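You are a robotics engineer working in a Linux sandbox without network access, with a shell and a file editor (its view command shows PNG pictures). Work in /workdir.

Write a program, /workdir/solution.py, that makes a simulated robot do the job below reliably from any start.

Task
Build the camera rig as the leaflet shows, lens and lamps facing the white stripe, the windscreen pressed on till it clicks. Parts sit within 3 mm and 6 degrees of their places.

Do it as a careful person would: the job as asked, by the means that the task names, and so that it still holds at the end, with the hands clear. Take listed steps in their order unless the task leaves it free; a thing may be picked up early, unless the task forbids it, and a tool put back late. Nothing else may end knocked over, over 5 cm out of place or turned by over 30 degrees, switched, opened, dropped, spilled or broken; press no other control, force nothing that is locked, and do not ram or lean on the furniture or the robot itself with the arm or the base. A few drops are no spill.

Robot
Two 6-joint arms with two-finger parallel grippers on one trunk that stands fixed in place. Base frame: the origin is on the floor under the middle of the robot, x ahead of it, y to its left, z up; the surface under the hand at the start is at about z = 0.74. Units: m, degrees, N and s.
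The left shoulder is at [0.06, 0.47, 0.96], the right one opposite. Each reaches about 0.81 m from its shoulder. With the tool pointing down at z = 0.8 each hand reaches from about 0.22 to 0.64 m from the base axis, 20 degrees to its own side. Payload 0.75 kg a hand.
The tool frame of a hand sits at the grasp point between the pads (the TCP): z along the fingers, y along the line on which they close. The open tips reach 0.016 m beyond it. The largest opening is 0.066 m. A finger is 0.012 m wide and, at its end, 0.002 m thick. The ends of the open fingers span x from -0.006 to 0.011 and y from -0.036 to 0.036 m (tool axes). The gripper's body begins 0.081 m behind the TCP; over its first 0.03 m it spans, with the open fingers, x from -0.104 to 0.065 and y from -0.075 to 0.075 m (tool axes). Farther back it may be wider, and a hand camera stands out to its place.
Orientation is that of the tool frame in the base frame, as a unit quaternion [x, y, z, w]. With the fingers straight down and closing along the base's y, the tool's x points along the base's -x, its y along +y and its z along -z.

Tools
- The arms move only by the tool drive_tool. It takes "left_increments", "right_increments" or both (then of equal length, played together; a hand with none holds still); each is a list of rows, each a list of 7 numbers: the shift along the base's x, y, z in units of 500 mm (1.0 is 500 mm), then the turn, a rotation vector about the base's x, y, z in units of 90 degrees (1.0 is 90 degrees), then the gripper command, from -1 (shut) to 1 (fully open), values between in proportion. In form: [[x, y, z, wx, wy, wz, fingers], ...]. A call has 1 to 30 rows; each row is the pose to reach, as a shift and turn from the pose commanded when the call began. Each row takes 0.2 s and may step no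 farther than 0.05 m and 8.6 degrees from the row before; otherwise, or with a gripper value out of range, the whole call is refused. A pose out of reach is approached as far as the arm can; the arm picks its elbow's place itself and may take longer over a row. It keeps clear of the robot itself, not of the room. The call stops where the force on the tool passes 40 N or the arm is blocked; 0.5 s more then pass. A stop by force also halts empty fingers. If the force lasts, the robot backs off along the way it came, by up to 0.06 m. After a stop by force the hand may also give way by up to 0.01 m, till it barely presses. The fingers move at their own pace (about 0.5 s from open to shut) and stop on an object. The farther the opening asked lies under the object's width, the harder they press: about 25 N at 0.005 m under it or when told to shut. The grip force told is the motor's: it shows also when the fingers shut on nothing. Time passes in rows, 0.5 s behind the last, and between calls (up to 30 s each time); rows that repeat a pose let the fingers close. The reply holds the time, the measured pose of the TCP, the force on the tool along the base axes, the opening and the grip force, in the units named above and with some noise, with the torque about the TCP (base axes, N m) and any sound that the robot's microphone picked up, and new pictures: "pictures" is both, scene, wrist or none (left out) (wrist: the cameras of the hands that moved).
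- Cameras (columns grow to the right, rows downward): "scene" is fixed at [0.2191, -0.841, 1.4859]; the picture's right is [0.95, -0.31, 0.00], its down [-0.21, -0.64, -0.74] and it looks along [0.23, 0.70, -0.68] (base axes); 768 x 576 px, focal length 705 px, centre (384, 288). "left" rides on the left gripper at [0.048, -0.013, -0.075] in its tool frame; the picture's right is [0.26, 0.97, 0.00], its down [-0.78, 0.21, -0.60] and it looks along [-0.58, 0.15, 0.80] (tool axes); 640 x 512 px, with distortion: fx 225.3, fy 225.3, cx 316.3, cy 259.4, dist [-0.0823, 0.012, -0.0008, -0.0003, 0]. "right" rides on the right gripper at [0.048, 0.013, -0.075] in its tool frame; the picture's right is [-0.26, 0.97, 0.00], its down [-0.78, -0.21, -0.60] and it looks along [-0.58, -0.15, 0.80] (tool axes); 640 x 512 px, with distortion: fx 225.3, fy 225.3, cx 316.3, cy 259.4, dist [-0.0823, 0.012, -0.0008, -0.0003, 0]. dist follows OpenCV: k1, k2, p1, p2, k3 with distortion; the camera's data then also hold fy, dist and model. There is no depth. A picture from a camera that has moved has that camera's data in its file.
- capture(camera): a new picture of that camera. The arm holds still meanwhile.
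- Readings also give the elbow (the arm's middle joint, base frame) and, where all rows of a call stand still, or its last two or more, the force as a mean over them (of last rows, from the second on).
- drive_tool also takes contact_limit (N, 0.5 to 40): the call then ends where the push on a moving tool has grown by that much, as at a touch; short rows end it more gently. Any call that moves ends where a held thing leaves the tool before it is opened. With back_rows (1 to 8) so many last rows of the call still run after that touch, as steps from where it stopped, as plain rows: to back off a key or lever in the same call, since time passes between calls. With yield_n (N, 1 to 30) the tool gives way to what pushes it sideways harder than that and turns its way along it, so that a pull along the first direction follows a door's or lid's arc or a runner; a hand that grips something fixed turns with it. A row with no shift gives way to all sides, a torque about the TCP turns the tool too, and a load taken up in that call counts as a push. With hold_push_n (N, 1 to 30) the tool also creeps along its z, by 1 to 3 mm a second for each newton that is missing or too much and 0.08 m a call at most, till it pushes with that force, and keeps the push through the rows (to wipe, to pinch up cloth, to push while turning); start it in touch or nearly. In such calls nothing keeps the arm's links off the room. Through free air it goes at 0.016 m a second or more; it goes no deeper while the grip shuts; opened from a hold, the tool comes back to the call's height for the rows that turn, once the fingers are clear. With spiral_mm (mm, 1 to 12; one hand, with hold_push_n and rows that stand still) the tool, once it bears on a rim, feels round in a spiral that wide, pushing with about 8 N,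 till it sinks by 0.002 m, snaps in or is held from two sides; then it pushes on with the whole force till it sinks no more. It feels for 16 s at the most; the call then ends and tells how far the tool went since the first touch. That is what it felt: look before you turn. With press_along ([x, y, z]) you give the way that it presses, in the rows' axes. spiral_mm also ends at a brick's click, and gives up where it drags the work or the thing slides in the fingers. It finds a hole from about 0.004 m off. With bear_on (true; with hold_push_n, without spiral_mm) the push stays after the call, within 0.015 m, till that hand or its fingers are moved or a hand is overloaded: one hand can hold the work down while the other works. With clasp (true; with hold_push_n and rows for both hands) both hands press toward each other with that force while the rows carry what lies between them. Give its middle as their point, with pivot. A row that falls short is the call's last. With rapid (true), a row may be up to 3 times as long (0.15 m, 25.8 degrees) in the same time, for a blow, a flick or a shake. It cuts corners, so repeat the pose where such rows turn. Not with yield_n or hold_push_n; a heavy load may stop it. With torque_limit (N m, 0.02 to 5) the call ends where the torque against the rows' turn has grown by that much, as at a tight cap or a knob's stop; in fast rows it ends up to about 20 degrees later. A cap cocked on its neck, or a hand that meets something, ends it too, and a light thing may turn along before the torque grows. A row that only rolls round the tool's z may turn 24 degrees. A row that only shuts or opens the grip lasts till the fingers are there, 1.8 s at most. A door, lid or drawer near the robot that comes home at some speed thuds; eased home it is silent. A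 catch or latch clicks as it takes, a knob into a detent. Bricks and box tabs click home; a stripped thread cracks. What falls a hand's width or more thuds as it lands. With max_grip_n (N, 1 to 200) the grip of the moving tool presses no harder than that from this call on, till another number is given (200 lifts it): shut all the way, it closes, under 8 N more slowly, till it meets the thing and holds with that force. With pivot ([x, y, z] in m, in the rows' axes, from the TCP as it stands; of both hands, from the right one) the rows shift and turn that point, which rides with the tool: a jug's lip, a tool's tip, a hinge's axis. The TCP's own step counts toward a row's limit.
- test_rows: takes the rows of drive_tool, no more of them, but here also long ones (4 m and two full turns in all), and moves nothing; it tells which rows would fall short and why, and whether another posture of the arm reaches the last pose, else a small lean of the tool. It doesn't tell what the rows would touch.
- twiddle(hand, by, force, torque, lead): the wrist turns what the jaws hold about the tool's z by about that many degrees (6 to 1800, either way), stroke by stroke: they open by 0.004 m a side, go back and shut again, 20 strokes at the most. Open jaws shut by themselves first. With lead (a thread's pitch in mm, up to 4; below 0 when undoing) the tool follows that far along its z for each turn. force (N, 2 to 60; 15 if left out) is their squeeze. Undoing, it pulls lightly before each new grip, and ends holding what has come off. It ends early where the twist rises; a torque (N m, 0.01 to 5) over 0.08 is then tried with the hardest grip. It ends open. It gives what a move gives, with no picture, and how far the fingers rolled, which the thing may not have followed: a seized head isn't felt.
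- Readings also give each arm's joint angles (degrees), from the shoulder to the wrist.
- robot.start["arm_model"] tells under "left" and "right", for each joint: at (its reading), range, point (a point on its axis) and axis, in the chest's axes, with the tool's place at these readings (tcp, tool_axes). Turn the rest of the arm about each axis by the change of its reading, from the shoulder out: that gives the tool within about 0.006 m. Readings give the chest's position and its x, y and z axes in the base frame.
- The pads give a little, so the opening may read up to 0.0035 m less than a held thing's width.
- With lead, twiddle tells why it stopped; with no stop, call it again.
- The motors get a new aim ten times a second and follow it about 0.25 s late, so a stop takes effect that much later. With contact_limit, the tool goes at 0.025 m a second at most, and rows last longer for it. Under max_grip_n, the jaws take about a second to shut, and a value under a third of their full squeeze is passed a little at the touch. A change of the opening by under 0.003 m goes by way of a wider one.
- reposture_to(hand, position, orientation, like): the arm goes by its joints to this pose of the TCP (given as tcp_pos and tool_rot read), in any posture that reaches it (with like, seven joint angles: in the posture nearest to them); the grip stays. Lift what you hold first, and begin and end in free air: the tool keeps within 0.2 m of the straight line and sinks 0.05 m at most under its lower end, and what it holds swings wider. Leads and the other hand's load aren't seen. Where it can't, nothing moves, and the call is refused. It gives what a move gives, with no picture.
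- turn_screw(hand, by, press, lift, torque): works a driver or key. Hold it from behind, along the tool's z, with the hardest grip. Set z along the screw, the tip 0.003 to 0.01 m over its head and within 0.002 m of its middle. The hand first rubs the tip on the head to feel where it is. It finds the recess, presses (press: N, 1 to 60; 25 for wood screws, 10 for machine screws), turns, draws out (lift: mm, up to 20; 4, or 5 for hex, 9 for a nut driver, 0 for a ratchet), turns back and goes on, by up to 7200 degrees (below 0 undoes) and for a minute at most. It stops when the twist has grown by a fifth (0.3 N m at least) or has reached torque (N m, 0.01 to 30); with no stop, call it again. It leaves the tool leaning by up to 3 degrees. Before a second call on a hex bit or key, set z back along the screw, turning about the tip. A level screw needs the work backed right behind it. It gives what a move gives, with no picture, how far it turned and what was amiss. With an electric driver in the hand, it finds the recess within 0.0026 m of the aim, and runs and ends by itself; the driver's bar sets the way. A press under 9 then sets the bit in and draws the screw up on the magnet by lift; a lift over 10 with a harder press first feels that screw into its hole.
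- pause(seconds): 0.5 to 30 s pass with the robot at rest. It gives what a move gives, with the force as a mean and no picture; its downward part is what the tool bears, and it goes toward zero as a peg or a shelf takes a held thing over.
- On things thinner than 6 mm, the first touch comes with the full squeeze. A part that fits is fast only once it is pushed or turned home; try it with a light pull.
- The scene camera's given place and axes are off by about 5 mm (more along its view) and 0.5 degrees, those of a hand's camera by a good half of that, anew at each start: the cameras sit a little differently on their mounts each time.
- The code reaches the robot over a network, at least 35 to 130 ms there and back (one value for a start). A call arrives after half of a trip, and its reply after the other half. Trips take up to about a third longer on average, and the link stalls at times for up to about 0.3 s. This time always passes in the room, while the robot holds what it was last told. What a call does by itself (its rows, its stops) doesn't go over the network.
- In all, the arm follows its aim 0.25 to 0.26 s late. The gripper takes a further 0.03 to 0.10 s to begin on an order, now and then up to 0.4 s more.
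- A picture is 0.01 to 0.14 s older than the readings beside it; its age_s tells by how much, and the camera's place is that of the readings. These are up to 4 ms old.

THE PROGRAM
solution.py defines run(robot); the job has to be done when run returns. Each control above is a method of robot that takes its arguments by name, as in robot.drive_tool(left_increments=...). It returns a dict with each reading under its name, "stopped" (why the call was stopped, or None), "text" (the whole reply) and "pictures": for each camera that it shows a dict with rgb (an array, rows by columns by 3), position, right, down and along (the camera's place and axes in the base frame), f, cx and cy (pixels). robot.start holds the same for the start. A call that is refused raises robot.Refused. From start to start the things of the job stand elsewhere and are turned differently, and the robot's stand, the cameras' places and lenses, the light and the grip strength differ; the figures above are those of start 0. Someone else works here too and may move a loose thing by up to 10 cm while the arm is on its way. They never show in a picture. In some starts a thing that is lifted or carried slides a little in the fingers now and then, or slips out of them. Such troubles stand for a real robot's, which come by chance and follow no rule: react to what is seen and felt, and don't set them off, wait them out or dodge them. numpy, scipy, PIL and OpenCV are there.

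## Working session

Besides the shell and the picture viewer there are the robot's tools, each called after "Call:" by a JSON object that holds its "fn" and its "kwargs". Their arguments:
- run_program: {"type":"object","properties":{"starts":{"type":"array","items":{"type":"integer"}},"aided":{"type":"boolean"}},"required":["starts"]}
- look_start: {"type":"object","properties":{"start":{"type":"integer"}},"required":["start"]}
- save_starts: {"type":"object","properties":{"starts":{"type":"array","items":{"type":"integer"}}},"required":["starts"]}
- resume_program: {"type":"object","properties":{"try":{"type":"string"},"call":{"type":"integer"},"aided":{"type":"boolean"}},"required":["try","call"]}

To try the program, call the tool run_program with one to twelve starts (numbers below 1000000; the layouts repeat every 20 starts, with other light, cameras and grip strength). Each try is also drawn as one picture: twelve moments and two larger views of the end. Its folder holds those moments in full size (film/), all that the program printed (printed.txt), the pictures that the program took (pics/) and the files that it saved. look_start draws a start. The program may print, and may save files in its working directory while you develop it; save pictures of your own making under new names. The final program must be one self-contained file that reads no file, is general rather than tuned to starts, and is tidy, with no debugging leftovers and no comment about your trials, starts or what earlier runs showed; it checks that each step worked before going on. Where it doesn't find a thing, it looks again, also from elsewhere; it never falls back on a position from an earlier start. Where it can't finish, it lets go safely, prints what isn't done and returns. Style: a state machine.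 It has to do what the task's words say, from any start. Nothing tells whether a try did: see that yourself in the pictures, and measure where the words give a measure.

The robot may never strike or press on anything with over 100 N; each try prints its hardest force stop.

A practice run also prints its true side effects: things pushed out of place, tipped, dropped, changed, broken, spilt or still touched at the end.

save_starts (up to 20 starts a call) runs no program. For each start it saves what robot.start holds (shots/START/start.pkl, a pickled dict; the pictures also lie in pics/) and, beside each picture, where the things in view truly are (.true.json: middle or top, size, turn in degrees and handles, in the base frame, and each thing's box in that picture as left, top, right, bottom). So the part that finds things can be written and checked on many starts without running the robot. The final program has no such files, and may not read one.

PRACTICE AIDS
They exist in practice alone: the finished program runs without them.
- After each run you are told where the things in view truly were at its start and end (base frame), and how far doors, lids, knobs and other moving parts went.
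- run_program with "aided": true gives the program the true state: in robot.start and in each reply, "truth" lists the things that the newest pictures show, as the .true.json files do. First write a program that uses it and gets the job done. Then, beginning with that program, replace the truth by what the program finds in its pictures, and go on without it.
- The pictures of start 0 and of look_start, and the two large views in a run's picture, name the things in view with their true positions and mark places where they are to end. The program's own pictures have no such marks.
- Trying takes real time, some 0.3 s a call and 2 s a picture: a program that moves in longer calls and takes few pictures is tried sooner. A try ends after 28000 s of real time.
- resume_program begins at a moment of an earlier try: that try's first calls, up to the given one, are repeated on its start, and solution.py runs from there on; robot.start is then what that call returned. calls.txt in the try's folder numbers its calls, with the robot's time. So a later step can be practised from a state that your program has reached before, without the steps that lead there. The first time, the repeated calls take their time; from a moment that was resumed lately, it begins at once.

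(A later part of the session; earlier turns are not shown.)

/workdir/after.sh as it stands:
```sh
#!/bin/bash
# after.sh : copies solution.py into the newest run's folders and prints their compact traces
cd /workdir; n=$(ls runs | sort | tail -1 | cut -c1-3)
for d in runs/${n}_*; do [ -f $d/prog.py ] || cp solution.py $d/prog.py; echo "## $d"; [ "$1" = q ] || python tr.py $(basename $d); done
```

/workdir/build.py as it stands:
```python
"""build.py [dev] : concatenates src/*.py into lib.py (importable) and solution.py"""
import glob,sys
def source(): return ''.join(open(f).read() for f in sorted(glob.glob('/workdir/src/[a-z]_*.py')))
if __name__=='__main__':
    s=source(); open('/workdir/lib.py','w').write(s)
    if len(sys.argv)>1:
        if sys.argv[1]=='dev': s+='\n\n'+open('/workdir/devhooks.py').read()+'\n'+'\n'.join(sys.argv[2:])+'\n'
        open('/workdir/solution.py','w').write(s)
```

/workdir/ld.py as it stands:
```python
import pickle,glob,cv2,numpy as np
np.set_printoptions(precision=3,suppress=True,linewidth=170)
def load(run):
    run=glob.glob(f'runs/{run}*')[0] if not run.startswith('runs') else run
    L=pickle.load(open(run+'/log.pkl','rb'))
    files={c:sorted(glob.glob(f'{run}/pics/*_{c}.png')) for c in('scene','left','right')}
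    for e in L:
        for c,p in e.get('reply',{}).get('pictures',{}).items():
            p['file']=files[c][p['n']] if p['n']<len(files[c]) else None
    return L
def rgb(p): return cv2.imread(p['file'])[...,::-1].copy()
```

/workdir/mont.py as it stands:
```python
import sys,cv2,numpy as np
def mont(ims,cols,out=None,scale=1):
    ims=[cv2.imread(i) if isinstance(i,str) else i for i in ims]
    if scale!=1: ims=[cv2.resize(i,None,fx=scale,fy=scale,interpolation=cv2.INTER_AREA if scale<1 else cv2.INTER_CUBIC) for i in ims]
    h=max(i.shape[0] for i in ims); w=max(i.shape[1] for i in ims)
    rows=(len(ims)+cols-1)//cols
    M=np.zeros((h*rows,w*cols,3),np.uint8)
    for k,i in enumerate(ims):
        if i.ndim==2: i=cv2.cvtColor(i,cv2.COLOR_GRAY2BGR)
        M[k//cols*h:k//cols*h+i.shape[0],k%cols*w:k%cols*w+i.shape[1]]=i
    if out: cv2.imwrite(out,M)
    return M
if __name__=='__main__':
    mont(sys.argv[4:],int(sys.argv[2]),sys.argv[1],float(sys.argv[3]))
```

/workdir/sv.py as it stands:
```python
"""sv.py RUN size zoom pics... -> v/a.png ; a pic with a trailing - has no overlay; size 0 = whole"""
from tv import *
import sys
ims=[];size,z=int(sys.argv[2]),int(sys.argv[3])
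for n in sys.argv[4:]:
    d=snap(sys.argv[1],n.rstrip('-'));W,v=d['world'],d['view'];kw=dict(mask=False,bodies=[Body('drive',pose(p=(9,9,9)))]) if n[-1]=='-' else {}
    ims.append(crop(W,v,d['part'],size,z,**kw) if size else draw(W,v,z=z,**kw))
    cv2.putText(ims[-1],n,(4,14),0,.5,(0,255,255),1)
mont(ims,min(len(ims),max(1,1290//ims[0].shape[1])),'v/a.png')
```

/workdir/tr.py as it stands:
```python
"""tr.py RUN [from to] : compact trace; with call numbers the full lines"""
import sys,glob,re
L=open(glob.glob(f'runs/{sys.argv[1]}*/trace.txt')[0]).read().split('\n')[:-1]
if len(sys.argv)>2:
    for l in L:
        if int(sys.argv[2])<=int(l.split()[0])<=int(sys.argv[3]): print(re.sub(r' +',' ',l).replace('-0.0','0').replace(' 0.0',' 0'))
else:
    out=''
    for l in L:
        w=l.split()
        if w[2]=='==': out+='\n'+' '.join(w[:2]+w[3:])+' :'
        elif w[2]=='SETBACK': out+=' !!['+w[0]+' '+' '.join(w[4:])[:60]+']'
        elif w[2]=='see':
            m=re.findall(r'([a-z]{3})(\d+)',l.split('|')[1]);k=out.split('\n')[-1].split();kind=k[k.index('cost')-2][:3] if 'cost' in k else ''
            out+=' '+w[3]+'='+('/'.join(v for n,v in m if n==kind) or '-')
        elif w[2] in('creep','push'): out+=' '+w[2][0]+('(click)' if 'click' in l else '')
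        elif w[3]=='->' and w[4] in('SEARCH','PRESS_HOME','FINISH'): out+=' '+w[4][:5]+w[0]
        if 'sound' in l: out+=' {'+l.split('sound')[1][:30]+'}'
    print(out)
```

Call:
{"fn": "run_program", "kwargs": {"starts": [46,48,50,45,53,59], "aided": true}}

```text
start 46: the program ran to its end; ended at 632 s after 181 calls; force stops 0; side effects: cr drive on the floor; picture: runs/016_start46/film.png
truly, at the start (base frame, m): rig base middle [0.506, 0.005, 0.751], turned -83.0 degrees; camera riser middle [0.341, 0.121, 0.758], turned 59.0 degrees; video camera middle [0.308, -0.045, 0.773], turned -159.0 degrees; blue battery middle [0.514, 0.449, 0.764], turned 176.0 degrees; memory drive middle [0.286, -0.209, 0.768], turned -97.0 degrees; microphone holder middle [0.238, -0.141, 0.757], turned 7.0 degrees; pencil microphone middle [0.254, 0.157, 0.772], turned -80.0 degrees; shutter remote middle [0.702, -0.293, 0.768], turned -142.0 degrees; lamp pole middle [0.395, 0.246, 0.788], turned -86.0 degrees; panel lamp middle [0.564, 0.288, 0.777], turned 162.0 degrees; amber filter middle [0.387, 0.335, 0.781], turned -86.0 degrees; blue battery middle [0.464, 0.334, 0.764], turned -27.0 degrees; lamp pole middle [0.355, -0.225, 0.788], turned -97.0 degrees; panel lamp middle [0.467, -0.282, 0.777], turned -5.0 degrees; amber filter middle [0.345, -0.314, 0.781], turned -97.0 degrees; blue battery middle [0.481, -0.342, 0.764], turned -61.0 degrees
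truly, at the end (base frame, m): rig base middle [0.506, 0.005, 0.751], turned -83.0 degrees; camera riser middle [0.506, 0.005, 0.772], turned -83.0 degrees; video camera middle [0.491, 0.003, 0.813], turned -84.0 degrees; blue battery middle [0.514, 0.449, 0.764], turned 176.0 degrees; microphone holder middle [0.378, -0.102, 0.757], turned 161.0 degrees; pencil microphone middle [0.254, 0.157, 0.772], turned -80.0 degrees; shutter remote middle [0.486, -0.082, 0.776], turned -83.0 degrees; lamp pole middle [0.395, 0.246, 0.788], turned -86.0 degrees; panel lamp middle [0.564, 0.288, 0.777], turned 162.0 degrees; amber filter middle [0.387, 0.335, 0.781], turned -86.0 degrees; blue battery middle [0.464, 0.334, 0.764], turned -27.0 degrees; lamp pole middle [0.355, -0.225, 0.788], turned -97.0 degrees; panel lamp middle [0.467, -0.282, 0.777], turned -5.0 degrees; amber filter middle [0.345, -0.315, 0.781], turned -97.0 degrees; blue battery middle [0.51, -0.031, 0.84], turned -84.0 degrees; green windscreen middle [0.718, -0.2, 0.76], turned -84.0 degrees
drive: DROP
drive: the part isn't to be seen
drive: the part isn't to be seen
GIVEN UP drive
camera battery: DROP
holder: DROP
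Traceback (most recent call last):
  File "solution.py", line 2570, in run
    try: job.run()
         ~~~~~~~^^
  File "solution.py", line 1991, in run
    state = getattr(self, state.name.lower())()
  File "solution.py", line 2511, in wrapped
    try: r = f()
             ~^^
  File "solution.py", line 2271, in choose
    self.way = self.part in self.loose() and self.planner.rescue(self.part, self.built["base"])
                                             ~~~~~~~~~~~~~~~~~~~^^^^^^^^^^^^^^^^^^^^^^^^^^^^^^^
  File "solution.py", line 1627, in rescue
    step = next(step for step in reversed(STEPS) if step.kind == part.kind)
StopIteration

clock 632 calls 181 real 1055 cpu 205 {'riser': 1, 'remote': 0, 'camera': 0, 'drive': 16, 'camera battery': 2, 'holder': 2}

start 48: the program ran to its end; ended at 1628 s after 621 calls; force stops 0; side effects: none; picture: runs/016_start48/film.png
truly, at the start (base frame, m): rig base middle [0.47, 0.15, 0.751], turned -90.0 degrees; camera riser middle [0.309, 0.219, 0.758], turned -110.0 degrees; video camera middle [0.315, 0.064, 0.773], turned 30.0 degrees; blue battery middle [0.351, 0.326, 0.764], turned -67.0 degrees; memory drive middle [0.305, -0.114, 0.768], turned -103.0 degrees; microphone holder middle [0.426, -0.314, 0.757], turned -164.0 degrees; pencil microphone middle [0.508, 0.472, 0.772], turned -76.0 degrees; shutter remote middle [0.709, -0.198, 0.768], turned 154.0 degrees; lamp pole middle [0.374, 0.402, 0.788], turned -89.0 degrees; panel lamp middle [0.583, 0.413, 0.777], turned 26.0 degrees; amber filter middle [0.371, 0.492, 0.781], turned -89.0 degrees; blue battery middle [0.234, 0.308, 0.764], turned 106.0 degrees; lamp pole middle [0.371, -0.138, 0.788], turned -103.0 degrees; panel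 lamp middle [0.585, -0.007, 0.777], turned -178.0 degrees; amber filter middle [0.352, -0.226, 0.781], turned -103.0 degrees; blue battery middle [0.253, -0.04, 0.764], turned -54.0 degrees
truly, at the end (base frame, m): rig base middle [0.47, 0.15, 0.751], turned -90.0 degrees; video camera middle [0.456, 0.15, 0.813], turned -90.0 degrees; blue battery middle [0.475, 0.285, 0.884], turned -90.0 degrees; memory drive middle [0.471, 0.19, 0.846], turned -90.0 degrees; microphone holder middle [0.471, 0.152, 0.853], turned 180.0 degrees; pencil microphone middle [0.471, 0.152, 0.885], turned 45.0 degrees; lamp pole middle [0.47, 0.285, 0.788], turned 0.0 degrees; panel lamp middle [0.47, 0.015, 0.853], turned -90.0 degrees; amber filter middle [0.217, 0.379, 0.742], turned 35.0 degrees; blue battery middle [0.475, 0.014, 0.884], turned 90.0 degrees; lamp pole middle [0.47, 0.015, 0.788], turned -90.0 degrees; panel lamp middle [0.47, 0.285, 0.853], turned -90.0 degrees; amber filter middle [0.458, 0.285, 0.877], turned 90.0 degrees; blue battery middle [0.471, 0.114, 0.84], turned -90.0 degrees; green windscreen middle [0.471, 0.152, 0.913], turned -168.0 degrees; parts block middle [0.333, 0.451, 0.749], turned -89.0 degrees
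remote: DROP
camera: the fingers missed the part
camera: DROP
holder: DROP
microphone: DROP
windscreen: DROP
windscreen: the part lies the other way round
left pole: the part has slid in the fingers
right pole: DROP
right pole: no way to take the part
right pole: the part lies the other way round
left lamp: DROP
right lamp: DROP
right lamp: the part lies the other way round
right battery: DROP
right battery: the part lies the other way round
right battery: the part lies the other way round
left filter: DROP
right filter: no way to take the part
right filter: no way to take the part
right filter: no way to take the part
right filter: no way to take the part
right filter: no way to take the part
right filter: no way to take the part
right filter: no way to take the part
right filter: no way to take the part
GIVEN UP right filter
The rig is built.
clock 1628 calls 621 real 2691 cpu 390 {'riser': 2, 'remote': 5, 'camera': 3, 'drive': 0, 'camera battery': 0, 'holder': 2, 'microphone': 3, 'windscreen': 3, 'left pole': 1, 'right pole': 8, 'left lamp': 3, 'right lamp': 5, 'left battery': 0, 'right battery': 5, 'left filter': 7, 'right filter': 17}

start 50: the program ran to its end; ended at 434 s after 119 calls; force stops 0; side effects: none; picture: runs/016_start50/film.png
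truly, at the start (base frame, m): rig base middle [0.52, 0.1, 0.751], turned -90.0 degrees; camera riser middle [0.405, 0.171, 0.758], turned -130.0 degrees; video camera middle [0.383, -0.007, 0.773], turned -65.0 degrees; blue battery middle [0.603, 0.381, 0.764], turned -69.0 degrees; memory drive middle [0.416, -0.154, 0.768], turned -102.0 degrees; microphone holder middle [0.317, -0.256, 0.757], turned -65.0 degrees; pencil microphone middle [0.331, 0.093, 0.772], turned -104.0 degrees; shutter remote middle [0.633, -0.281, 0.768], turned -115.0 degrees; lamp pole middle [0.479, 0.379, 0.788], turned -87.0 degrees; panel lamp middle [0.659, 0.213, 0.777], turned -98.0 degrees; amber filter middle [0.472, 0.469, 0.781], turned -87.0 degrees; blue battery middle [0.388, 0.275, 0.764], turned 118.0 degrees; lamp pole middle [0.483, -0.177, 0.788], turned -102.0 degrees; panel lamp middle [0.587, -0.145, 0.777], turned 99.0 degrees; amber filter middle [0.465, -0.265, 0.781], turned -102.0 degrees; blue battery middle [0.298, -0.185, 0.764], turned 61.0 degrees
truly, at the end (base frame, m): rig base middle [0.52, 0.1, 0.751], turned -90.0 degrees; camera riser middle [0.52, 0.1, 0.772], turned -90.0 degrees; video camera middle [0.404, 0.043, 0.776], turned -87.0 degrees; blue battery middle [0.603, 0.381, 0.764], turned -69.0 degrees; memory drive middle [0.416, -0.154, 0.768], turned -102.0 degrees; microphone holder middle [0.317, -0.256, 0.757], turned -65.0 degrees; pencil microphone middle [0.316, 0.095, 0.772], turned -109.0 degrees; shutter remote middle [0.838, -0.089, 0.747], turned 133.0 degrees; lamp pole middle [0.479, 0.379, 0.788], turned -87.0 degrees; panel lamp middle [0.33, -0.081, 0.777], turned -39.0 degrees; amber filter middle [0.472, 0.469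, 0.781], turned -87.0 degrees; blue battery middle [0.388, 0.275, 0.764], turned 118.0 degrees; lamp pole middle [0.483, -0.177, 0.788], turned -102.0 degrees; panel lamp middle [0.587, -0.145, 0.777], turned 99.0 degrees; amber filter middle [0.465, -0.265, 0.781], turned -102.0 degrees; blue battery middle [0.298, -0.185, 0.764], turned 61.0 degrees
riser: DROP
remote: DROP
remote: no way to take the part
remote: no way to take the part
remote: no way to take the part
remote: no way to take the part
remote: no way to take the part
remote: no way to take the part
remote: no way to take the part
GIVEN UP remote
camera: the part lies the other way round
camera: DROP
Traceback (most recent call last):
  File "solution.py", line 2570, in run
    try: job.run()
         ~~~~~~~^^
  File "solution.py", line 1991, in run
    state = getattr(self, state.name.lower())()
  File "solution.py", line 2511, in wrapped
    try: r = f()
             ~^^
  File "solution.py", line 2271, in choose
    self.way = self.part in self.loose() and self.planner.rescue(self.part, self.built["base"])
                                             ~~~~~~~~~~~~~~~~~~~^^^^^^^^^^^^^^^^^^^^^^^^^^^^^^^
  File "solution.py", line 1627, in rescue
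    step = next(step for step in reversed(STEPS) if step.kind == part.kind)
StopIteration

clock 433 calls 119 real 718 cpu 161 {'riser': 3, 'remote': 17, 'camera': 5}

start 45: the program ran to its end; ended at 1154 s after 501 calls; force stops 1, the hardest at 46 N; side effects: none; picture: runs/016_start45/film.png
truly, at the start (base frame, m): rig base middle [0.429, 0.051, 0.751], turned 90.0 degrees; camera riser middle [0.368, 0.386, 0.758], turned -86.0 degrees; video camera middle [0.254, 0.061, 0.773], turned -6.0 degrees; blue battery middle [0.445, 0.29, 0.764], turned -127.0 degrees; memory drive middle [0.271, -0.229, 0.768], turned -88.0 degrees; microphone holder middle [0.534, 0.125, 0.757], turned -45.0 degrees; pencil microphone middle [0.424, 0.412, 0.772], turned -52.0 degrees; shutter remote middle [0.43, -0.161, 0.768], turned 75.0 degrees; lamp pole middle [0.29, 0.273, 0.788], turned -88.0 degrees; panel lamp middle [0.558, 0.297, 0.777], turned -35.0 degrees; amber filter middle [0.285, 0.363, 0.781], turned -88.0 degrees; blue battery middle [0.215, 0.147, 0.764], turned -81.0 degrees; lamp pole middle [0.342, -0.235, 0.788], turned -88.0 degrees; panel lamp middle [0.542, -0.078, 0.777], turned -89.0 degrees; amber filter middle [0.346, -0.324, 0.781], turned -88.0 degrees; blue battery middle [0.259, -0.047, 0.764], turned -66.0 degrees
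truly, at the end (base frame, m): rig base middle [0.429, 0.051, 0.751], turned 90.0 degrees; camera riser middle [0.429, 0.051, 0.772], turned -90.0 degrees; video camera middle [0.444, 0.051, 0.813], turned 90.0 degrees; memory drive middle [0.429, 0.012, 0.846], turned 90.0 degrees; microphone holder middle [0.43, 0.049, 0.853], turned -90.0 degrees; pencil microphone middle [0.43, 0.049, 0.885], turned -36.0 degrees; shutter remote middle [0.459, 0.136, 0.776], turned -90.0 degrees; lamp pole middle [0.429, 0.186, 0.788], turned -1.0 degrees; panel lamp middle [0.429, 0.186, 0.853], turned 87.0 degrees; amber filter middle [0.264, 0.363, 0.76], turned -86.0 degrees; blue battery middle [0.423, -0.084, 0.884], turned 90.0 degrees; lamp pole middle [0.428, -0.084, 0.788], turned 0.0 degrees; panel lamp middle [0.429, -0.084, 0.853], turned 90.0 degrees; amber filter middle [0.44, -0.082, 0.904], turned -90.0 degrees; blue battery middle [0.425, 0.187, 0.884], turned 87.0 degrees; green windscreen middle [0.43, 0.049, 0.913], turned 89.0 degrees
remote: the part has slid in the fingers
camera: the part lies the other way round
left pole: the part has slid in the fingers
left pole: the part has slid in the fingers
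left lamp: stopped in row 7 (left hand): the held thing left the tool; the commanded pose is now the measured one
left lamp: stopped in row 7 (left hand): the held thing left the tool; the commanded pose is now the measured one
left lamp: DROP
right lamp: DROP
left battery: DROP
right battery: DROP
right battery: the part lies the other way round
right battery: the part lies the other way round
right battery: the part lies the other way round
right battery: the part lies the other way round
right battery: the part lies the other way round
right battery: the part lies the other way round
left filter: DROP
left filter: can't see how the part sits in the hand
left filter: can't see how the part sits in the hand
left filter: can't see how the part sits in the hand
left filter: can't see how the part sits in the hand
left filter: can't see how the part sits in the hand
left filter: can't see how the part sits in the hand
left filter: can't see how the part sits in the hand
left filter: can't see how the part sits in the hand
left filter: can't see how the part sits in the hand
left filter: can't see how the part sits in the hand
left filter: can't see how the part sits in the hand
left filter: can't see how the part sits in the hand
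left filter: can't see how the part sits in the hand
left filter: can't see how the part sits in the hand
left filter: can't see how the part sits in the hand
Not done: left filter, right filter
clock 1154 calls 501 real 1925 cpu 248 {'riser': 0, 'remote': 2, 'camera': 2, 'drive': 0, 'camera battery': 0, 'holder': 0, 'microphone': 0, 'windscreen': 0, 'left pole': 2, 'right pole': 0, 'left lamp': 7, 'right lamp': 3, 'left battery': 3, 'right battery': 8, 'left filter': 18}

start 53: the program ran to its end; ended at 913 s after 385 calls; force stops 0; side effects: none; picture: runs/016_start53/film.png
truly, at the start (base frame, m): rig base middle [0.478, 0.038, 0.751], turned 87.0 degrees; camera riser middle [0.605, 0.292, 0.758], turned -54.0 degrees; video camera middle [0.291, 0.025, 0.773], turned -176.0 degrees; blue battery middle [0.244, 0.128, 0.764], turned -178.0 degrees; memory drive middle [0.384, -0.22, 0.768], turned -91.0 degrees; microphone holder middle [0.255, -0.097, 0.757], turned -141.0 degrees; pencil microphone middle [0.606, 0.119, 0.772], turned -117.0 degrees; shutter remote middle [0.524, -0.258, 0.768], turned -177.0 degrees; lamp pole middle [0.386, 0.345, 0.788], turned -72.0 degrees; panel lamp middle [0.464, 0.321, 0.777], turned 80.0 degrees; amber filter middle [0.357, 0.43, 0.781], turned -72.0 degrees; blue battery middle [0.357, 0.193, 0.764], turned 125.0 degrees; lamp pole middle [0.454, -0.23, 0.788], turned -91.0 degrees; panel lamp middle [0.592, -0.112, 0.777], turned -106.0 degrees; amber filter middle [0.453, -0.32, 0.781], turned -91.0 degrees; blue battery middle [0.515, -0.207, 0.764], turned 4.0 degrees
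truly, at the end (base frame, m): rig base middle [0.478, 0.038, 0.751], turned 87.0 degrees; camera riser middle [0.478, 0.038, 0.772], turned -93.0 degrees; video camera middle [0.493, 0.037, 0.813], turned 87.0 degrees; blue battery middle [0.481, 0.073, 0.84], turned 87.0 degrees; memory drive middle [0.476, -0.002, 0.846], turned -93.0 degrees; microphone holder middle [0.479, 0.034, 0.853], turned 177.0 degrees; pencil microphone middle [0.479, 0.034, 0.885], turned 31.0 degrees; shutter remote middle [0.512, 0.122, 0.776], turned -93.0 degrees; lamp pole middle [0.472, -0.097, 0.788], turned -93.0 degrees; panel lamp middle [0.464, 0.321, 0.777], turned 80.0 degrees; amber filter middle [0.357, 0.43, 0.781], turned -72.0 degrees; blue battery middle [0.286, 0.218, 0.747], turned -160.0 degrees; lamp pole middle [0.486, -0.149, 0.763], turned -144.0 degrees; panel lamp middle [0.592, -0.112, 0.777], turned -106.0 degrees; amber filter middle [0.452, -0.321, 0.781], turned -91.0 degrees; blue battery middle [0.515, -0.207, 0.764], turned 4.0 degrees
riser: DROP
camera: DROP
camera battery: DROP
camera battery: the part lies the other way round
microphone: DROP
microphone: no way to take the part
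microphone: no way to take the part
left pole: DROP
right pole: out of reach
right pole: out of reach
right pole: out of reach
right pole: out of reach
Not done: right pole, left lamp, right lamp, left battery, right battery, left filter, right filter
clock 913 calls 385 real 1500 cpu 243 {'riser': 2, 'remote': 1, 'camera': 3, 'drive': 0, 'camera battery': 3, 'holder': 0, 'microphone': 7, 'windscreen': 0, 'left pole': 3, 'right pole': 19}

start 59: the program ran to its end; ended at 1081 s after 458 calls; force stops 0; side effects: none; picture: runs/016_start59/film.png
truly, at the start (base frame, m): rig base middle [0.52, 0.0, 0.751], turned -90.0 degrees; camera riser middle [0.42, -0.014, 0.758], turned -84.0 degrees; video camera middle [0.345, -0.029, 0.773], turned -94.0 degrees; blue battery middle [0.451, 0.244, 0.764], turned 136.0 degrees; memory drive middle [0.37, -0.22, 0.768], turned -89.0 degrees; microphone holder middle [0.501, -0.226, 0.757], turned -87.0 degrees; pencil microphone middle [0.398, 0.119, 0.772], turned 80.0 degrees; shutter remote middle [0.619, -0.064, 0.768], turned -83.0 degrees; lamp pole middle [0.402, 0.244, 0.788], turned -108.0 degrees; panel lamp middle [0.679, 0.393, 0.777], turned 25.0 degrees; amber filter middle [0.429, 0.33, 0.781], turned -108.0 degrees; blue battery middle [0.352, 0.069, 0.764], turned -6.0 degrees; lamp pole middle [0.44, -0.227, 0.788], turned -89.0 degrees; panel lamp middle [0.612, -0.346, 0.777], turned 27.0 degrees; amber filter middle [0.442, -0.317, 0.781], turned -89.0 degrees; blue battery middle [0.282, -0.052, 0.764], turned 89.0 degrees
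truly, at the end (base frame, m): rig base middle [0.52, 0.0, 0.751], turned -90.0 degrees; camera riser middle [0.52, 0.0, 0.772], turned 90.0 degrees; video camera middle [0.505, -0.001, 0.813], turned -90.0 degrees; blue battery middle [0.526, 0.134, 0.884], turned 90.0 degrees; memory drive middle [0.52, 0.039, 0.846], turned 91.0 degrees; microphone holder middle [0.519, 0.002, 0.853], turned -90.0 degrees; pencil microphone middle [0.519, 0.002, 0.885], turned 122.0 degrees; shutter remote middle [0.49, -0.085, 0.776], turned -90.0 degrees; lamp pole middle [0.52, 0.135, 0.788], turned -90.0 degrees; panel lamp middle [0.52, 0.135, 0.853], turned -90.0 degrees; amber filter middle [0.517, 0.36, 0.774], turned 94.0 degrees; blue battery middle [0.519, -0.037, 0.84], turned -90.0 degrees; lamp pole middle [0.52, -0.135, 0.788], turned -89.0 degrees; panel lamp middle [0.52, -0.135, 0.853], turned -89.0 degrees; amber filter middle [0.509, 0.135, 0.877], turned -90.0 degrees; blue battery middle [0.525, -0.134, 0.884], turned -89.0 degrees
remote: DROP
drive: can't see how the part sits in the hand
microphone: DROP
windscreen: DROP
right lamp: DROP
left battery: DROP
left filter: DROP
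right filter: no way to take the part
right filter: no way to take the part
right filter: no way to take the part
right filter: no way to take the part
right filter: no way to take the part
right filter: no way to take the part
right filter: no way to take the part
right filter: no way to take the part
GIVEN UP right filter
The rig is built.
clock 1081 calls 458 real 1836 cpu 267 {'riser': 1, 'remote': 2, 'camera': 1, 'drive': 1, 'camera battery': 0, 'holder': 0, 'microphone': 2, 'windscreen': 2, 'left pole': 0, 'right pole': 0, 'left lamp': 0, 'right lamp': 4, 'left battery': 2, 'right battery': 0, 'left filter': 7, 'right filter': 16}
```

```bash
cd /workdir && ./after.sh q; for s in 46 48 50 45 53 59; do echo $s; grep -a DROP runs/016_start$s/trace.txt | grep -av SETBACK | cut -c1-80 | tr '\n' ';'; echo; done; python tr.py 016_start45 | cut -c1-330 | tail -n +9
```

```text
## runs/016_start45
## runs/016_start46
## runs/016_start48
## runs/016_start50
## runs/016_start53
## runs/016_start59
46
72 184 DROP drive 470.7 30.4 915.7 thud, thud;143 531 DROP battery 515.2 -273.1 906.6 thud;176 612 DROP holder 377.4 -43.8 845.9 None;
48
56 165 DROP remote 437.6 55.6 819.1 None;118 336 DROP camera 368.9 63.5 878.6 thud;194 489 DROP holder 269.7 1.8 790.6 thud;218 546 DROP microphone 528.9 307.8 917.3 thud;255 633 DROP windscreen 475.8 148.5 963.3 thud;319 763 DROP pole 473.9 15.8 835.4 None;388 996 DROP lamp 532.0 339.8 885.5 None;425 1104 DROP lamp 475.8 392.6 939.5 None;493 1274 DROP battery 468.8 60.8 1025.5 thud;540 1385 DROP filter 464.3 289.2 946.7 thud;
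50
13 67 DROP windscreen 415.7 124.6 831.2 None;63 174 DROP remote 591.9 -109.3 903.1 None;100 346 DROP camera 511.0 100.0 862.7 None;
45
273 585 DROP lamp 442.7 -73.3 908.7 None;311 678 DROP lamp 443.4 317.0 807.0 None;351 773 DROP battery 424.8 -84.6 940.0 thud;394 887 DROP battery 277.3 -71.5 789.1 None;438 1026 DROP filter 439.8 -81.5 950.7 None;
53
13 63 DROP riser 580.3 214.2 854.6 None;67 183 DROP camera 492.5 37.5 873.8 None;135 328 DROP battery 478.1 73.7 918.1 thud;191 452 DROP microphone 475.3 35.1 970.3 thud;264 667 DROP pole 465.2 -172.6 838.9 None;
59
40 121 DROP remote 524.7 -79.8 813.7 None;156 356 DROP microphone 526.0 -3.9 957.1 None;181 416 DROP windscreen 567.5 -150.2 926.5 thud;276 604 DROP lamp 548.7 -175.4 925.5 thud;330 726 DROP battery 512.6 95.1 962.7 thud;376 832 DROP filter 511.4 128.1 997.6 thud;
135 299 camera battery battery left cost 1.0 seats lean 0>0 w 33 : l35=95 l36=95 l37=93 l38=90 l39=91 l40=92 PRESS145 l41=91
150 330 holder holder left cost 0.9 seats lean 10>10 w 28 : l42=85 l43=85 l44=88 l45=84 l46=90 l47=88 l48=88 l49=87 PRESS168 l50=92
172 366 microphone microphone left cost 0.1 seats lean 10>10 w 20 : l51=82 l52=82 l53=88 l54=82 l55=86 l56=87 PRESS181 l57=79
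186 393 windscreen windscreen right cost 0.7 seats lean 30>30 w 36 : r25=79 r26=67 r27=75 r28=68 r29=66 r30=63 r31=60 PRESS200 { snap} r32=82
205 431 left pole pole right cost 0.1 seats lean 10>10 w 16 : r33=72 r34=76 r35=57 r36=72 r37=84 !![212 the part has slid in the fingers] r38=85 r39=89 !![216 the part has slid in the fingers] r40=83 r41=90 r42=90 PRESS227 r43=93
233 483 right pole pole left cost 0.2 seats lean 10>10 w 16 : l58=80 l59=69 l60=79 l61=77 l62=77 l63=80 PRESS245 l64=84
249 515 left lamp lamp left cost 4.3 stop lean 0>0 w 36 : l65=72 l66=75 !![254 stopped in row 7 (left hand): the held thing left the tool; ] SEARC255 l68=- l69=-
257 534 left lamp lamp left cost 4.3 stop lean 1>0 w 36 : l70=78 l71=75 !![263 stopped in row 7 (left hand): the held thing left the tool; ] SEARC264 l73=- l74=-
266 559 left lamp lamp right cost 4.7 seats lean 20>19 w 36 : r44=75 r45=75 r46=71 !![273 DROP] SEARC274 r47=- r48=-
276 592 left lamp lamp right cost 11.0 stop lean 31>60 w 36 : r49=83 r50=89 r51=80 r52=85 r53=87
289 624 left lamp lamp right cost 1.6 seats lean 50>40 w 36 : r54=79 r55=75 r56=87 r57=83 r58=82 r59=82 PRESS300 r60=80
304 657 right lamp lamp left cost 16.9 stop lean 30>60 w 56 : l75=70 l76=68 l77=71 !![311 DROP] SEARC312 l78=- l79=-
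315 688 right lamp lamp left cost 10.8 stop lean 30>60 w 56 : l80=77 l81=78 l82=82 l83=73 l84=83
327 717 right lamp lamp left cost 1.7 seats lean 40>50 w 36 : l85=78 l86=81 l87=96 l88=96 l89=95 l90=94 PRESS340 l91=85
344 748 left battery battery right cost 1.0 seats lean 0>0 w 15 : r61=92 r62=86 r63=88 !![351 DROP] SEARC352 r64=- l92=-
356 787 left battery battery left cost 5.2 stop lean 10>10 w 33 : l93=87 l94=87 l95=93 l96=95 l97=91
368 824 left battery battery right cost 1.0 seats lean 10>10 w 33 : r65=95 r66=93 r67=90 r68=89 r69=90 r70=90 PRESS382 r71=94
387 863 right battery battery right cost 10.5 stop lean 10>10 w 33 : r72=93 r73=94 r74=91 !![394 DROP] SEARC395 r75=- l98=-
398 899 right battery battery right cost 9.9 stop lean 1>0 w 33 : r76=89 !![401 the part lies the other way round]
401 913 right battery battery right cost 10.3 stop lean 3>0 w 33 : r77=93 !![403 the part lies the other way round]
404 926 right battery battery right cost 9.6 stop lean 2>0 w 33 : r78=90 !![406 the part lies the other way round]
406 935 right battery battery right cost 10.1 stop lean 3>0 w 33 : r79=93 !![408 the part lies the other way round]
409 947 right battery battery right cost 9.7 stop lean 2>0 w 33 : r80=87 !![411 the part lies the other way round]
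411 956 right battery battery right cost 10.3 stop lean 4>0 w 33 : r81=92 !![413 the part lies the other way round]
414 969 right battery battery left cost 6.3 seats lean 18>70 w 33 : l99=94 l100=93 l101=92 l102=90 l103=90 l104=90 PRESS425 l105=92
430 1004 left filter filter right cost 1.3 seats lean 9>10 w 30 : r82=75 r83=77 r84=87 !![438 DROP] SEARC439 r85=- r86=- r87=- r88=-
444 1055 left filter filter left cost 5.4 seats lean 58>60 w 30 : l106=91 l107=68 l108=- !![450 can't see how the part sits in the hand] l109=- !![454 can't see how the part sits in the hand] l110=- !![457 can't see how the part sits in the hand] l111=- !![460 can't see how the part sits in the hand] l112=- !![463 can't see how 
```

```bash
cd /workdir && export OMP_NUM_THREADS=1 OPENBLAS_NUM_THREADS=1; rm -rf /tmp/snap/015*; df -h /tmp | tail -1; (for s in 45 53 50; do python rp.py 016_start$s >/dev/null 2>&1; done &  for s in 48 59 46; do python rp.py 016_start$s > /dev/null 2>&1; done; wait) > /dev/null 2>&1 & 
sleep 1; python tr.py 016_start53 | cut -c1-330 | tail -n 22
```

```text
/dev/vda        252G  2.6G   79G   4% /
44 134 remote remote left cost 0.4 seats lean 20>20 w 28 : l18=69 l19=71 l20=76 l21=81 l22=83 l23=83 PRESS55 l24=64
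59 165 camera camera left cost 1.7 seats lean 10>10 w 42 : l25=73 l26=77 l27=77 !![67 DROP] SEARC68 l28=- r11=-
71 195 camera camera right cost 12.1 stop lean 60>30 w 42 : r12=89 r13=87 r14=87 r15=89 r16=88
83 232 camera camera right cost 3.6 seats lean 50>40 w 42 : r17=70 r18=77 r19=78 r20=81 r21=81 r22=80 PRESS97 r23=73
101 265 drive drive right cost 1.8 seats lean 20>20 w 10 : r24=82 r25=89 r26=93 r27=91 r28=78 r29=86 r30=84 r31=85 r32=83 r33=79 PRESS123 r34=80
128 305 camera battery battery left cost 1.1 seats lean 10>10 w 33 : l29=93 l30=90 l31=89 !![135 DROP] SEARC136 l32=- l33=-
138 336 camera battery battery right cost 20.6 stop lean 1>0 w 23 : r35=87 !![141 the part lies the other way round]
142 356 camera battery battery left cost 1.1 seats lean 10>10 w 15 : l34=85 l35=85 l36=84 l37=85 l38=89 l39=86 PRESS158 l40=91
165 398 holder holder right cost 1.8 seats lean 30>30 w 28 : r36=93 r37=93 r38=94 r39=90 r40=91 r41=90 PRESS180 r42=95
184 432 microphone microphone left cost 0.9 seats lean 30>30 w 20 : l41=82 l42=83 l43=91 !![191 DROP] SEARC192 l44=- r43=- l45=- l46=- r44=- r45=- !![201 no way to take the part] SEARC201 l47=- r46=- !![205 no way to take the part] SEARC205 l48=- r47=-
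209 550 microphone microphone left cost 14.0 stop lean 28>8 w 24 : l49=80 l50=78 l51=79 l52=71 l53=66
222 590 microphone microphone left cost 2.3 seats lean 40>50 w 20 : l54=76 l55=70 l56=90 l57=79 l58=82 l59=82 PRESS232 l60=91
236 616 windscreen windscreen right cost 1.4 seats lean 40>38 w 36 : r48=71 r49=77 r50=95 r51=94 r52=90 r53=91 PRESS252 { snap} r54=70
258 651 left pole pole right cost 0.1 seats lean 10>10 w 16 : r55=75 r56=83 r57=85 !![264 DROP] SEARC265 r58=- r59=-
267 674 left pole pole left cost 4.1 stop lean 0>0 w 16 : l61=69 l62=70 l63=76 l64=72 l65=75
280 706 left pole pole right cost 0.1 seats lean 10>10 w 16 : r60=76 r61=75 r62=83 r63=94 r64=91 r65=96 r66=96 r67=94 PRESS304 r68=87
308 752 right pole pole right cost 11.9 stop lean 19>10 w 16 : r69=90 r70=79 r71=74 r72=77 r73=91
320 778 right pole pole right cost 12.2 stop lean 20>10 w 16 : r74=91 r75=75 r76=86 r77=79 r78=91
331 798 right pole pole right cost 11.5 stop lean 37>10 w 16 : r79=89 r80=89 r81=78 r82=71 r83=73
343 824 right pole pole right cost 11.4 stop lean 38>10 w 16 : r84=78 r85=84 r86=82 r87=70 r88=65
354 846 right pole pole right cost 12.9 stop lean 36>0 w 16 : r89=62 r90=73 r91=79 r92=75 r93=76
365 869 right pole pole right cost 19.6 stop lean 30>30 w 16 : r94=50 r95=45 r96=75 r97=73 !![372 out of reach] r98=80 !![375 out of reach] r99=80 !![378 out of reach] r100=83 !![381 out of reach] FINIS381 r101=29
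```

```bash
cd /workdir && python tr.py 016_start45 249 265 | cut -c1-150; grep -a -n "stopped\|thud" runs/016_start45/calls.txt | cut -c1-200 | head; python tr.py 016_start53 306 345 | cut -c1-130 | grep -av "travel\|->"
```

```text
249 515 played 5 seat 0 0 0.5 0 0 0 | F 0.6 -0.2 -2.8 w 24.0
249 515 see l64 seat -0.3 0.8 1.3 -0.4 -0.1 0.5 | bas83 pol84
249 515 check -> CHOOSE
249 515 == left lamp lamp left cost 4.3 stop lean 0>0 w 36
250 520 played 9 tool -0.2 2.3 -58.3 0 -0.4 -0.7 | F 1.3 -0.8 1.5 w 49.8
250 520 see l65 tool -1.0 2.3 -58.3 0.2 -0.2 -0.6 | lam72
251 522 played 5 tool -1.1 -2.7 -11.6 -0.3 0.2 0.6 | F 0.5 0.1 1.9 w 49.8
251 522 see l66 tool -1.1 -2.8 -11.5 -0.3 0.3 0.7 | lam75
252 524 played 2 tool 0.2 -0.3 -0.7 -1.0 0.1 0.2 | F 0.7 -0.9 0.8 w 49.8
252 524 approach -> GRASP
253 525 played 2 tool 0.3 -0.4 0.3 -1.1 0.2 0.3 | F -2.1 0.2 4.5 w 35.0
254 528 SETBACK grasp stopped in row 7 (left hand): the held thing left the tool; the commanded pose is now the measured one
255 529 played 2 | F 1.1 -0.2 0.1 w 66.2
255 529 recover -> CHOOSE
255 529 choose -> SEARCH
256 531 played 4 | F 6.8 -2.8 -1.2 w 66.2
256 531 see l68 | 
257 534 played 12 | F -0.3 -1.0 2.3 w 66.2
257 534 see l69 | 
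257 534 search -> CHOOSE
257 534 == left lamp lamp left cost 4.3 stop lean 1>0 w 36
258 543 played 14 tool -0.5 -2.5 -55.0 0 -0.7 0.5 | F -0.1 -0.9 2.0 w 50.2
258 543 see l70 tool -1.0 -2.4 -55.5 0 -0.5 0.5 | lam78
259 545 played 5 tool 1.1 2.8 -12.6 0.1 0.1 -0.3 | F 0.4 -1.3 1.7 w 50.2
259 545 see l71 tool 1.0 2.5 -12.2 0 0.2 -0.2 | lam75
260 547 played 2 tool 0.3 1.7 -0.6 0.3 0.2 -0.4 | F 1.4 0 1.1 w 50.2
261 548 played 1 tool 0.1 -1.0 1.4 1.1 -0.1 0 | F 0.2 0.4 0.9 w 50.2
261 548 approach -> GRASP
262 549 played 2 tool -0.1 -1.0 2.2 1.2 -0.2 0.5 | F -1.1 0.6 3.6 w 35.0
263 552 SETBACK grasp stopped in row 7 (left hand): the held thing left the tool; the commanded pose is now the measured one
264 554 played 2 | F 1.8 -0.1 0.7 w 65.9
264 554 recover -> CHOOSE
264 554 choose -> SEARCH
265 555 played 4 | F 4.4 -2.6 -1.8 w 65.9
265 555 see l73 | 
306 749 played 2 miss -0.8 0.9 1.3 0.4 -0.5 0 | F 1.1 0.3 -2.0 w 14.9
307 750 played 2 seat 0 0 0.7 0 0 0 | F 2.4 1.4 -1.6 w 23.8
308 752 played 6 seat 0 0 0.7 0 0 0 | F 0.9 1.1 -2.8 w 23.8
308 752 see r68 seat -0.5 0.4 0.7 0.3 -0.4 -0.7 | bas86 pol87
308 752 == right pole pole right cost 11.9 stop lean 19>10 w 16
310 762 played 27 tool -1.3 1.1 -56.6 0 -0.6 0.2 | F 0.5 0.9 1.0 w 30.3
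310 762 see r69 tool -2.5 1.5 -56.8 0.2 -0.2 -0.6 | bas79 pol90
311 765 played 6 tool 1.2 -1.4 -12.3 0.4 -0.2 -0.4 | F -2.1 -1.8 1.6 w 30.3
311 765 see r70 tool 1.3 -1.3 -12.3 0.6 0.3 -0.5 | bas62 pol79
312 766 played 2 tool 0.3 -0.8 0.3 0.1 0.3 0 | F -2.7 -1.7 2.3 w 30.3
313 767 played 2 tool 0.5 0.7 0.5 -0.4 0.3 0.4 | F -0.9 -1.2 0.9 w 15.2
314 769 played 6 inhand -0.5 0 -0.2 0 -0.3 0 | F -0.4 -0.5 -4.5 w 15.2
314 769 see r71 inhand -0.7 -1.5 -0.3 0.2 -1.9 -1.1 | bas79 lea34 pol74
315 771 played 3 inhand 0 0 0 0 0 0 | F 0 0 1.1 w 15.2
315 771 see r72 inhand -0.5 -0.3 1.3 0.4 0.5 -0.2 | bas71 pol77
316 773 played 6 inhand -0.5 -0.3 1.3 0.4 0.5 -0.2 | F -2.0 -1.1 0.7 w 15.2
317 774 played 1 inhand -0.5 -0.3 1.3 0.4 0.5 -0.2 | F 1.0 0.7 1.1 w 15.2
318 775 played 1 inhand -0.5 -0.3 1.3 0.4 0.5 -0.2 | F 0.1 -0.4 -0.3 w 15.2
319 776 played 2 tool 0.6 0.3 -2.0 -0.4 -0.5 0.2 | F -0.6 0 -2.0 w 24.0
320 778 played 5 tool 3.2 0.1 -56.9 -0.6 0.1 0 | F 3.3 3.3 -2.4 w 24.0
320 778 see r73 tool 4.8 -1.0 -59.3 0.7 -1.7 -0.9 | bas80 pol91
320 778 == right pole pole right cost 12.2 stop lean 20>10 w 16
321 782 played 2 tool -1.9 0.8 -55.5 -0.2 -0.5 0.4 | F 0.8 0.9 2.4 w 30.1
321 782 see r74 tool -1.4 0.5 -55.6 -0.3 -0.9 0 | bas79 pol91
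322 784 played 6 tool 1.1 -1.3 -12.5 0.1 0.3 -0.2 | F -2.0 -2.2 1.6 w 30.1
322 784 see r75 tool 1.1 -1.3 -12.6 0.3 0.7 -0.3 | bas65 pol75
323 786 played 2 tool 0.3 -1.1 0.4 0.5 0.3 -0.3 | F -2.3 -1.9 1.9 w 30.1
324 787 played 2 tool 0.8 0.8 0.4 0 0.4 -0.2 | F -3.2 -2.5 0.8 w 15.2
325 789 played 7 inhand -0.8 0 0.1 0 -0.4 0 | F -0.2 -0.1 -4.0 w 15.2
325 789 see r76 inhand -0.9 -1.7 0.5 -0.8 -3.4 -0.8 | bas78 lea27 pol86
326 791 played 3 inhand 0 0 0 0 0 0 | F -0.7 -1.1 0.7 w 15.2
326 791 see r77 inhand 0.1 -0.2 0.6 1.2 -0.4 -0.1 | bas61 pol79
327 793 played 6 inhand 0.1 -0.2 0.2 0.7 -0.1 -0.1 | F -2.5 -3.2 5.5 w 15.1
328 794 played 1 inhand 0.1 -0.2 0.2 0.7 -0.1 -0.1 | F 1.2 1.0 0.9 w 15.1
329 795 played 1 inhand 0.1 -0.2 0.2 0.7 -0.1 -0.1 | F -1.0 -1.1 0.6 w 15.1
330 796 played 2 tool 0 0.3 -0.2 -0.8 0.1 0.1 | F -1.4 -0.6 0.3 w 24.0
331 798 played 5 tool 1.0 -0.4 -54.5 -0.8 0.3 0.3 | F 3.6 3.8 -2.6 w 24.0
331 798 see r78 tool 4.9 -3.5 -55.6 -0.7 -1.1 1.1 | bas79 pol91
331 798 == right pole pole right cost 11.5 stop lean 37>10 w 16
333 807 played 26 tool 0.1 1.4 -56.0 -0.6 0.2 -0.2 | F 1.0 0.5 1.5 w 29.8
333 807 see r79 tool 0.3 0.9 -57.8 -0.8 0.7 0 | bas72 pol89
334 810 played 6 tool -1.0 -1.4 -12.2 0.1 -0.1 0 | F -2.5 -1.6 2.3 w 29.8
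334 810 see r80 tool 0.3 -1.4 -13.1 0.1 -0.2 0.1 | pol89 bas74
335 812 played 2 tool 0.4 1.0 -0.6 0.2 -0.1 0.1 | F -2.6 -2.2 1.8 w 29.8
336 813 played 2 tool 0 0.6 0.2 0.4 0 -0.2 | F -2.6 -2.1 1.0 w 15.2
337 816 played 7 inhand 0 0 -0.2 0 0 0 | F -0.1 0.2 -3.2 w 15.2
337 816 see r81 inhand 1.5 0.1 -4.7 1.8 3.1 -0.3 | bas76 pol78
338 818 played 3 inhand 0 0 0 0 0 0 | F -3.3 -1.5 0.9 w 15.1
338 818 see r82 inhand 0.5 0.1 -0.5 0.2 0.4 0.1 | bas83 pol71
339 820 played 5 inhand 0.3 0.1 -0.3 0.1 0.3 0.1 | F -5.6 -4.8 11.0 w 15.2
340 821 played 1 inhand 0.3 0.1 -0.3 0.1 0.3 0.1 | F -2.1 -0.7 5.7 w 15.2
341 822 played 1 inhand 0.3 0.1 -0.3 0.1 0.3 0.1 | F -2.3 -0.1 -0.2 w 15.2
342 823 played 2 tool -0.4 -0.7 0.4 -0.2 -0.3 -0.2 | F -2.0 -0.5 -0.9 w 24.0
343 824 played 5 tool -1.0 -2.9 -55.4 0.3 -0.7 -0.1 | F 3.4 0.8 -2.9 w 24.0
343 824 see r83 tool -3.7 -0.2 -58.8 0.7 0.6 2.0 | bas77 pol73
343 824 == right pole pole right cost 11.4 stop lean 38>10 w 16
344 829 played 2 tool 0.3 0.6 -54.7 0 0.1 0 | F 3.5 0.8 -2.2 w 30.0
344 829 see r84 tool -1.4 1.6 -55.4 0.6 0.8 0 | bas80 pol78
345 832 played 6 tool -0.4 0.8 -11.5 -0.1 -0.1 0 | F -2.3 -2.2 2.3 w 30.0
345 832 see r85 tool -0.2 0.7 -13.1 -0.8 1.0 0.3 | pol84 bas76
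```

```bash
cd /workdir && export OMP_NUM_THREADS=1 OPENBLAS_NUM_THREADS=1; python tr.py 016_start45 438 458 | cut -c1-130 | grep -av "\->"; python tr.py 016_start45 492 502 | cut -c1-130; ls /tmp/snap/*/ | wc -l; python tr.py 016_start46 70 76 | cut -c1-130; cat tv.py | head -60
```

```text
438 1026 DROP filter 439.8 -81.5 950.7 None
438 1026 SETBACK carry DROP
439 1028 played 2 | F 5.5 6.6 1.3 w 66.1
440 1030 played 6 | F -0.1 1.0 0.7 w 66.1
440 1030 see r85 | lam79
441 1034 played 16 | F 0.2 -0.2 3.1 w 66.1
441 1034 see r86 | lam53
443 1045 played 24 | F 0.9 -0.3 1.7 w 66.1
443 1045 see r87 | lam88
444 1055 played 18 | F 0.7 2.5 -3.1 w 66.1
444 1055 see r88 | lam77
444 1055 == left filter filter left cost 5.4 seats lean 58>60 w 30
445 1063 played 12 tool 220.3 -858.6 -100.2 -2.7 -67.7 0.1 | F 0.7 -0.3 -1.9 w 66.1
446 1066 played 12 tool -3.7 0.3 -54.7 -0.1 0.4 0 | F -4.4 1.3 1.0 w 44.2
446 1066 see l106 tool -3.7 0.6 -54.5 -0.1 0.6 0 | fil91
447 1068 played 6 tool 1.2 0.1 -11.9 0 -0.1 0 | F 4.4 -0.1 -2.2 w 44.2
447 1068 see l107 tool 1.1 0.1 -11.7 0 0.1 0 | fil68
448 1069 played 2 tool -0.3 -0.4 -0.5 0.2 -0.1 0 | F 4.4 -0.3 -2.5 w 44.2
449 1071 played 2 tool 0 -0.6 -0.2 0.2 -0.1 0.1 | F 3.0 -0.1 0 w 29.1
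450 1072 played 5 inhand 0.1 0 0.3 0 0.1 0 | F 4.3 -0.7 -3.7 w 29.1
450 1072 see l108 inhand 0.1 0 0.1 0 0.1 0 | 
450 1072 SETBACK grasp can't see how the part sits in the hand
451 1073 played 1 inhand 0.1 0 0.1 0 0.1 0 | F 0.3 0.2 -1.8 w 29.1
452 1075 played 4 inhand 0.1 0 0.1 0 0.1 0 | F -0.6 0 -2.9 w 29.1
454 1085 played 38 miss -3.4 -1.1 96.9 -1.8 1.6 0.1 | F -2.2 6.4 9.2 w 29.1
454 1085 see l109 miss -3.0 3.2 96.1 -2.7 2.0 0 | lam65
454 1085 SETBACK carry can't see how the part sits in the hand
455 1086 played 1 miss -1.8 2.0 96.3 -2.5 1.9 0.1 | F 0.4 0 9.0 w 29.1
457 1096 played 36 inhand 0 0 0 0 0 0 | F -2.7 -1.0 21.9 w 29.2
457 1096 see l110 inhand 0 0 0 0 0 0 | 
457 1096 SETBACK carry can't see how the part sits in the hand
458 1097 played 1 inhand 0 0 0 0 0 0 | F -3.5 -0.8 18.0 w 29.2
492 1140 played 5 inhand 0 0 0 0 0 0 | F -0.4 0.6 -2.6 w 29.1
492 1140 recover -> CARRY
493 1142 played 3 inhand 0 0 0 0 0 0 | F -0.5 -0.1 2.0 w 29.1
493 1142 see l122 inhand 0 0 0 0 0 0 | 
493 1142 SETBACK carry can't see how the part sits in the hand
493 1142 recover -> FINISH
494 1143 played 3 inhand 0 0 0 0 0 0 | F -2.8 0 1.4 w 29.1
495 1144 played 2 inhand 0 0 0 0 0 0 | F -4.8 3.5 17.0 w 29.1
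496 1145 played 2 inhand 0 0 0 0 0 0 | F -7.4 4.7 35.5 w 29.1
498 1147 played 1 inhand 0 0 0 0 0 0 | F -1.4 -0.1 2.2 w 28.8
499 1148 played 2 tool 0.1 -0.1 -0.1 0.1 0.1 0 | F 0.1 0.4 1.1 w 38.1
500 1150 played 5 tool -1.0 1.5 -53.3 -0.3 -0.1 0.3 | F -4.0 -0.1 0.7 w 37.8
500 1150 see l123 tool -25.7 -6.9 -66.8 -3.9 19.5 -0.1 | fil49
501 1154 played 12 tool 128.6 115.3 -214.0 -3.7 -48.4 6.2 | F 3.6 0.5 1.3 w 37.8
501 1154 finish -> DONE
236
70 175 played 2 tool 0.1 -0.7 0.7 0.4 0.1 0.1 | F -0.1 -0.1 5.7 w 9.0
71 177 played 7 inhand -0.2 0 -0.7 0 -0.1 0 | F 0 0 -3.0 w 9.0
71 177 see r22 inhand -0.2 0.2 -0.6 0.4 -0.3 -0.1 | dri95
71 177 grasp -> CARRY
72 184 DROP drive 470.7 30.4 915.7 thud, thud
72 184 SETBACK carry DROP
73 185 played 2 | F -5.9 -4.9 -1.5 w 65.7
73 185 recover -> CHOOSE
73 185 choose -> SEARCH
74 187 played 6 | F 5.3 6.5 -1.2 w 65.7
74 187 see r23 | cam72
75 192 played 16 | F 4.0 0.3 1.3 w 65.7
76 196 played 14 | F -3.1 2.8 1.4 w 65.9
76 196 see l15 | cam82
# test helpers on logged runs
import os,time,json,pickle,glob
os.system('python /workdir/build.py')
from lib import *
import lib
from ld import load,rgb
from mont import mont
NAMES={'rig base':'base','camera riser':'riser','video camera':'camera','blue battery':'battery','memory drive':'drive','microphone holder':'holder','pencil microphone':'microphone','shutter remote':'remote','lamp pole':'pole','panel lamp':'lamp','amber filter':'filter','green windscreen':'windscreen'}
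def replies(run):
    L=load(run);out=[]
    for e in L:
        r=e.get('reply')
        if r is None: continue
        for c,p in r['pictures'].items(): p['rgb']=rgb(p) if p['file'] else None
        out.append(r)
    return out
def tpose(t):
    k=NAMES[t['name']];R=rot_z(t['yaw']*DEG);p=np.array([*t['centre'][:2],t['foot_top_z'][0]])
    if k=='camera': p+=R@[0,.015,0]
    return k,pose(R,p)
def truths(R):
    T={}
    for r in R:
        for t in r.get('truth',[]):
            if t['name'] in NAMES and not any(n==t['name'] and norm(np.subtract(c,t['centre']))<.01 for n,c in T): T[(t['name'],tuple(t['centre']))]=t
    B=[tpose(t) for t in T.values() if t['tilt']<5]
    for k,P in list(B):
        if k=='pole':
            n='left rack' if P[1,3]>0.02 else 'right rack';B.append((n,P@pose(p=-np.array(RACK_STOCK[n][0][1])*MM)))
    return B
def draw(W,v,box=None,z=2,mask=True,bodies=None):
    im=(255*(v.rgb[...,::-1]/220.).clip(0,1)**.6).astype(np.uint8)
    if mask: im[v.sight<30]=im[v.sight<30]*[1,.9,.8]+[0,0,25]
    im=cv2.resize(im,None,fx=z,fy=z,interpolation=cv2.INTER_CUBIC)
    for b in bodies or W.bodies:
        o=W.outline(v,b.shape,b.place(),[b])
        if o is None: continue
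        for u in (v.project(o.points)+.5)*z-.5: cv2.circle(im,(int(round(u[0])),int(round(u[1]))),1 if z>2 else 0,(0,0,255) if z>2 else (0,255,0),-1)
    return im if box is None else im[box[1]*z:box[3]*z,box[0]*z:box[2]*z]
U=np.repeat([1e3,1/DEG],3)
def snap(run,pic):
    d=pickle.load(open(f'/tmp/snap/{run}/{pic}.pkl','rb'))
    for b in list(d['world'].bodies)+list(d['view'].shares): b.shape=SHAPES[b.kind]
    v=d['view']
    if not hasattr(v,'sight'): v.sight=d['world'].view(d['name'],dict(rgb=v.rgb,f=v.f,cx=v.centre[0],cy=v.centre[1],dist=v.dist)).sight
    return d
def crop(W,v,b,size=200,z=2,**kw):
    c=v.project(apply(inv(v.camera.place()),b.middle()[None]))[0].round().astype(int);c=c.clip(size//2,np.array(v.size)-size//2)
    return draw(W,v,(c[0]-size//2,c[1]-size//2,c[0]+size//2,c[1]+size//2),z,**kw)
```

```bash
cd /workdir && export OMP_NUM_THREADS=1 OPENBLAS_NUM_THREADS=1; sleep 200; ls /tmp/snap/016_start45 | wc -l; python sv.py 016_start45 0 1 l106 l108 l109 l110
```

```text
201
```

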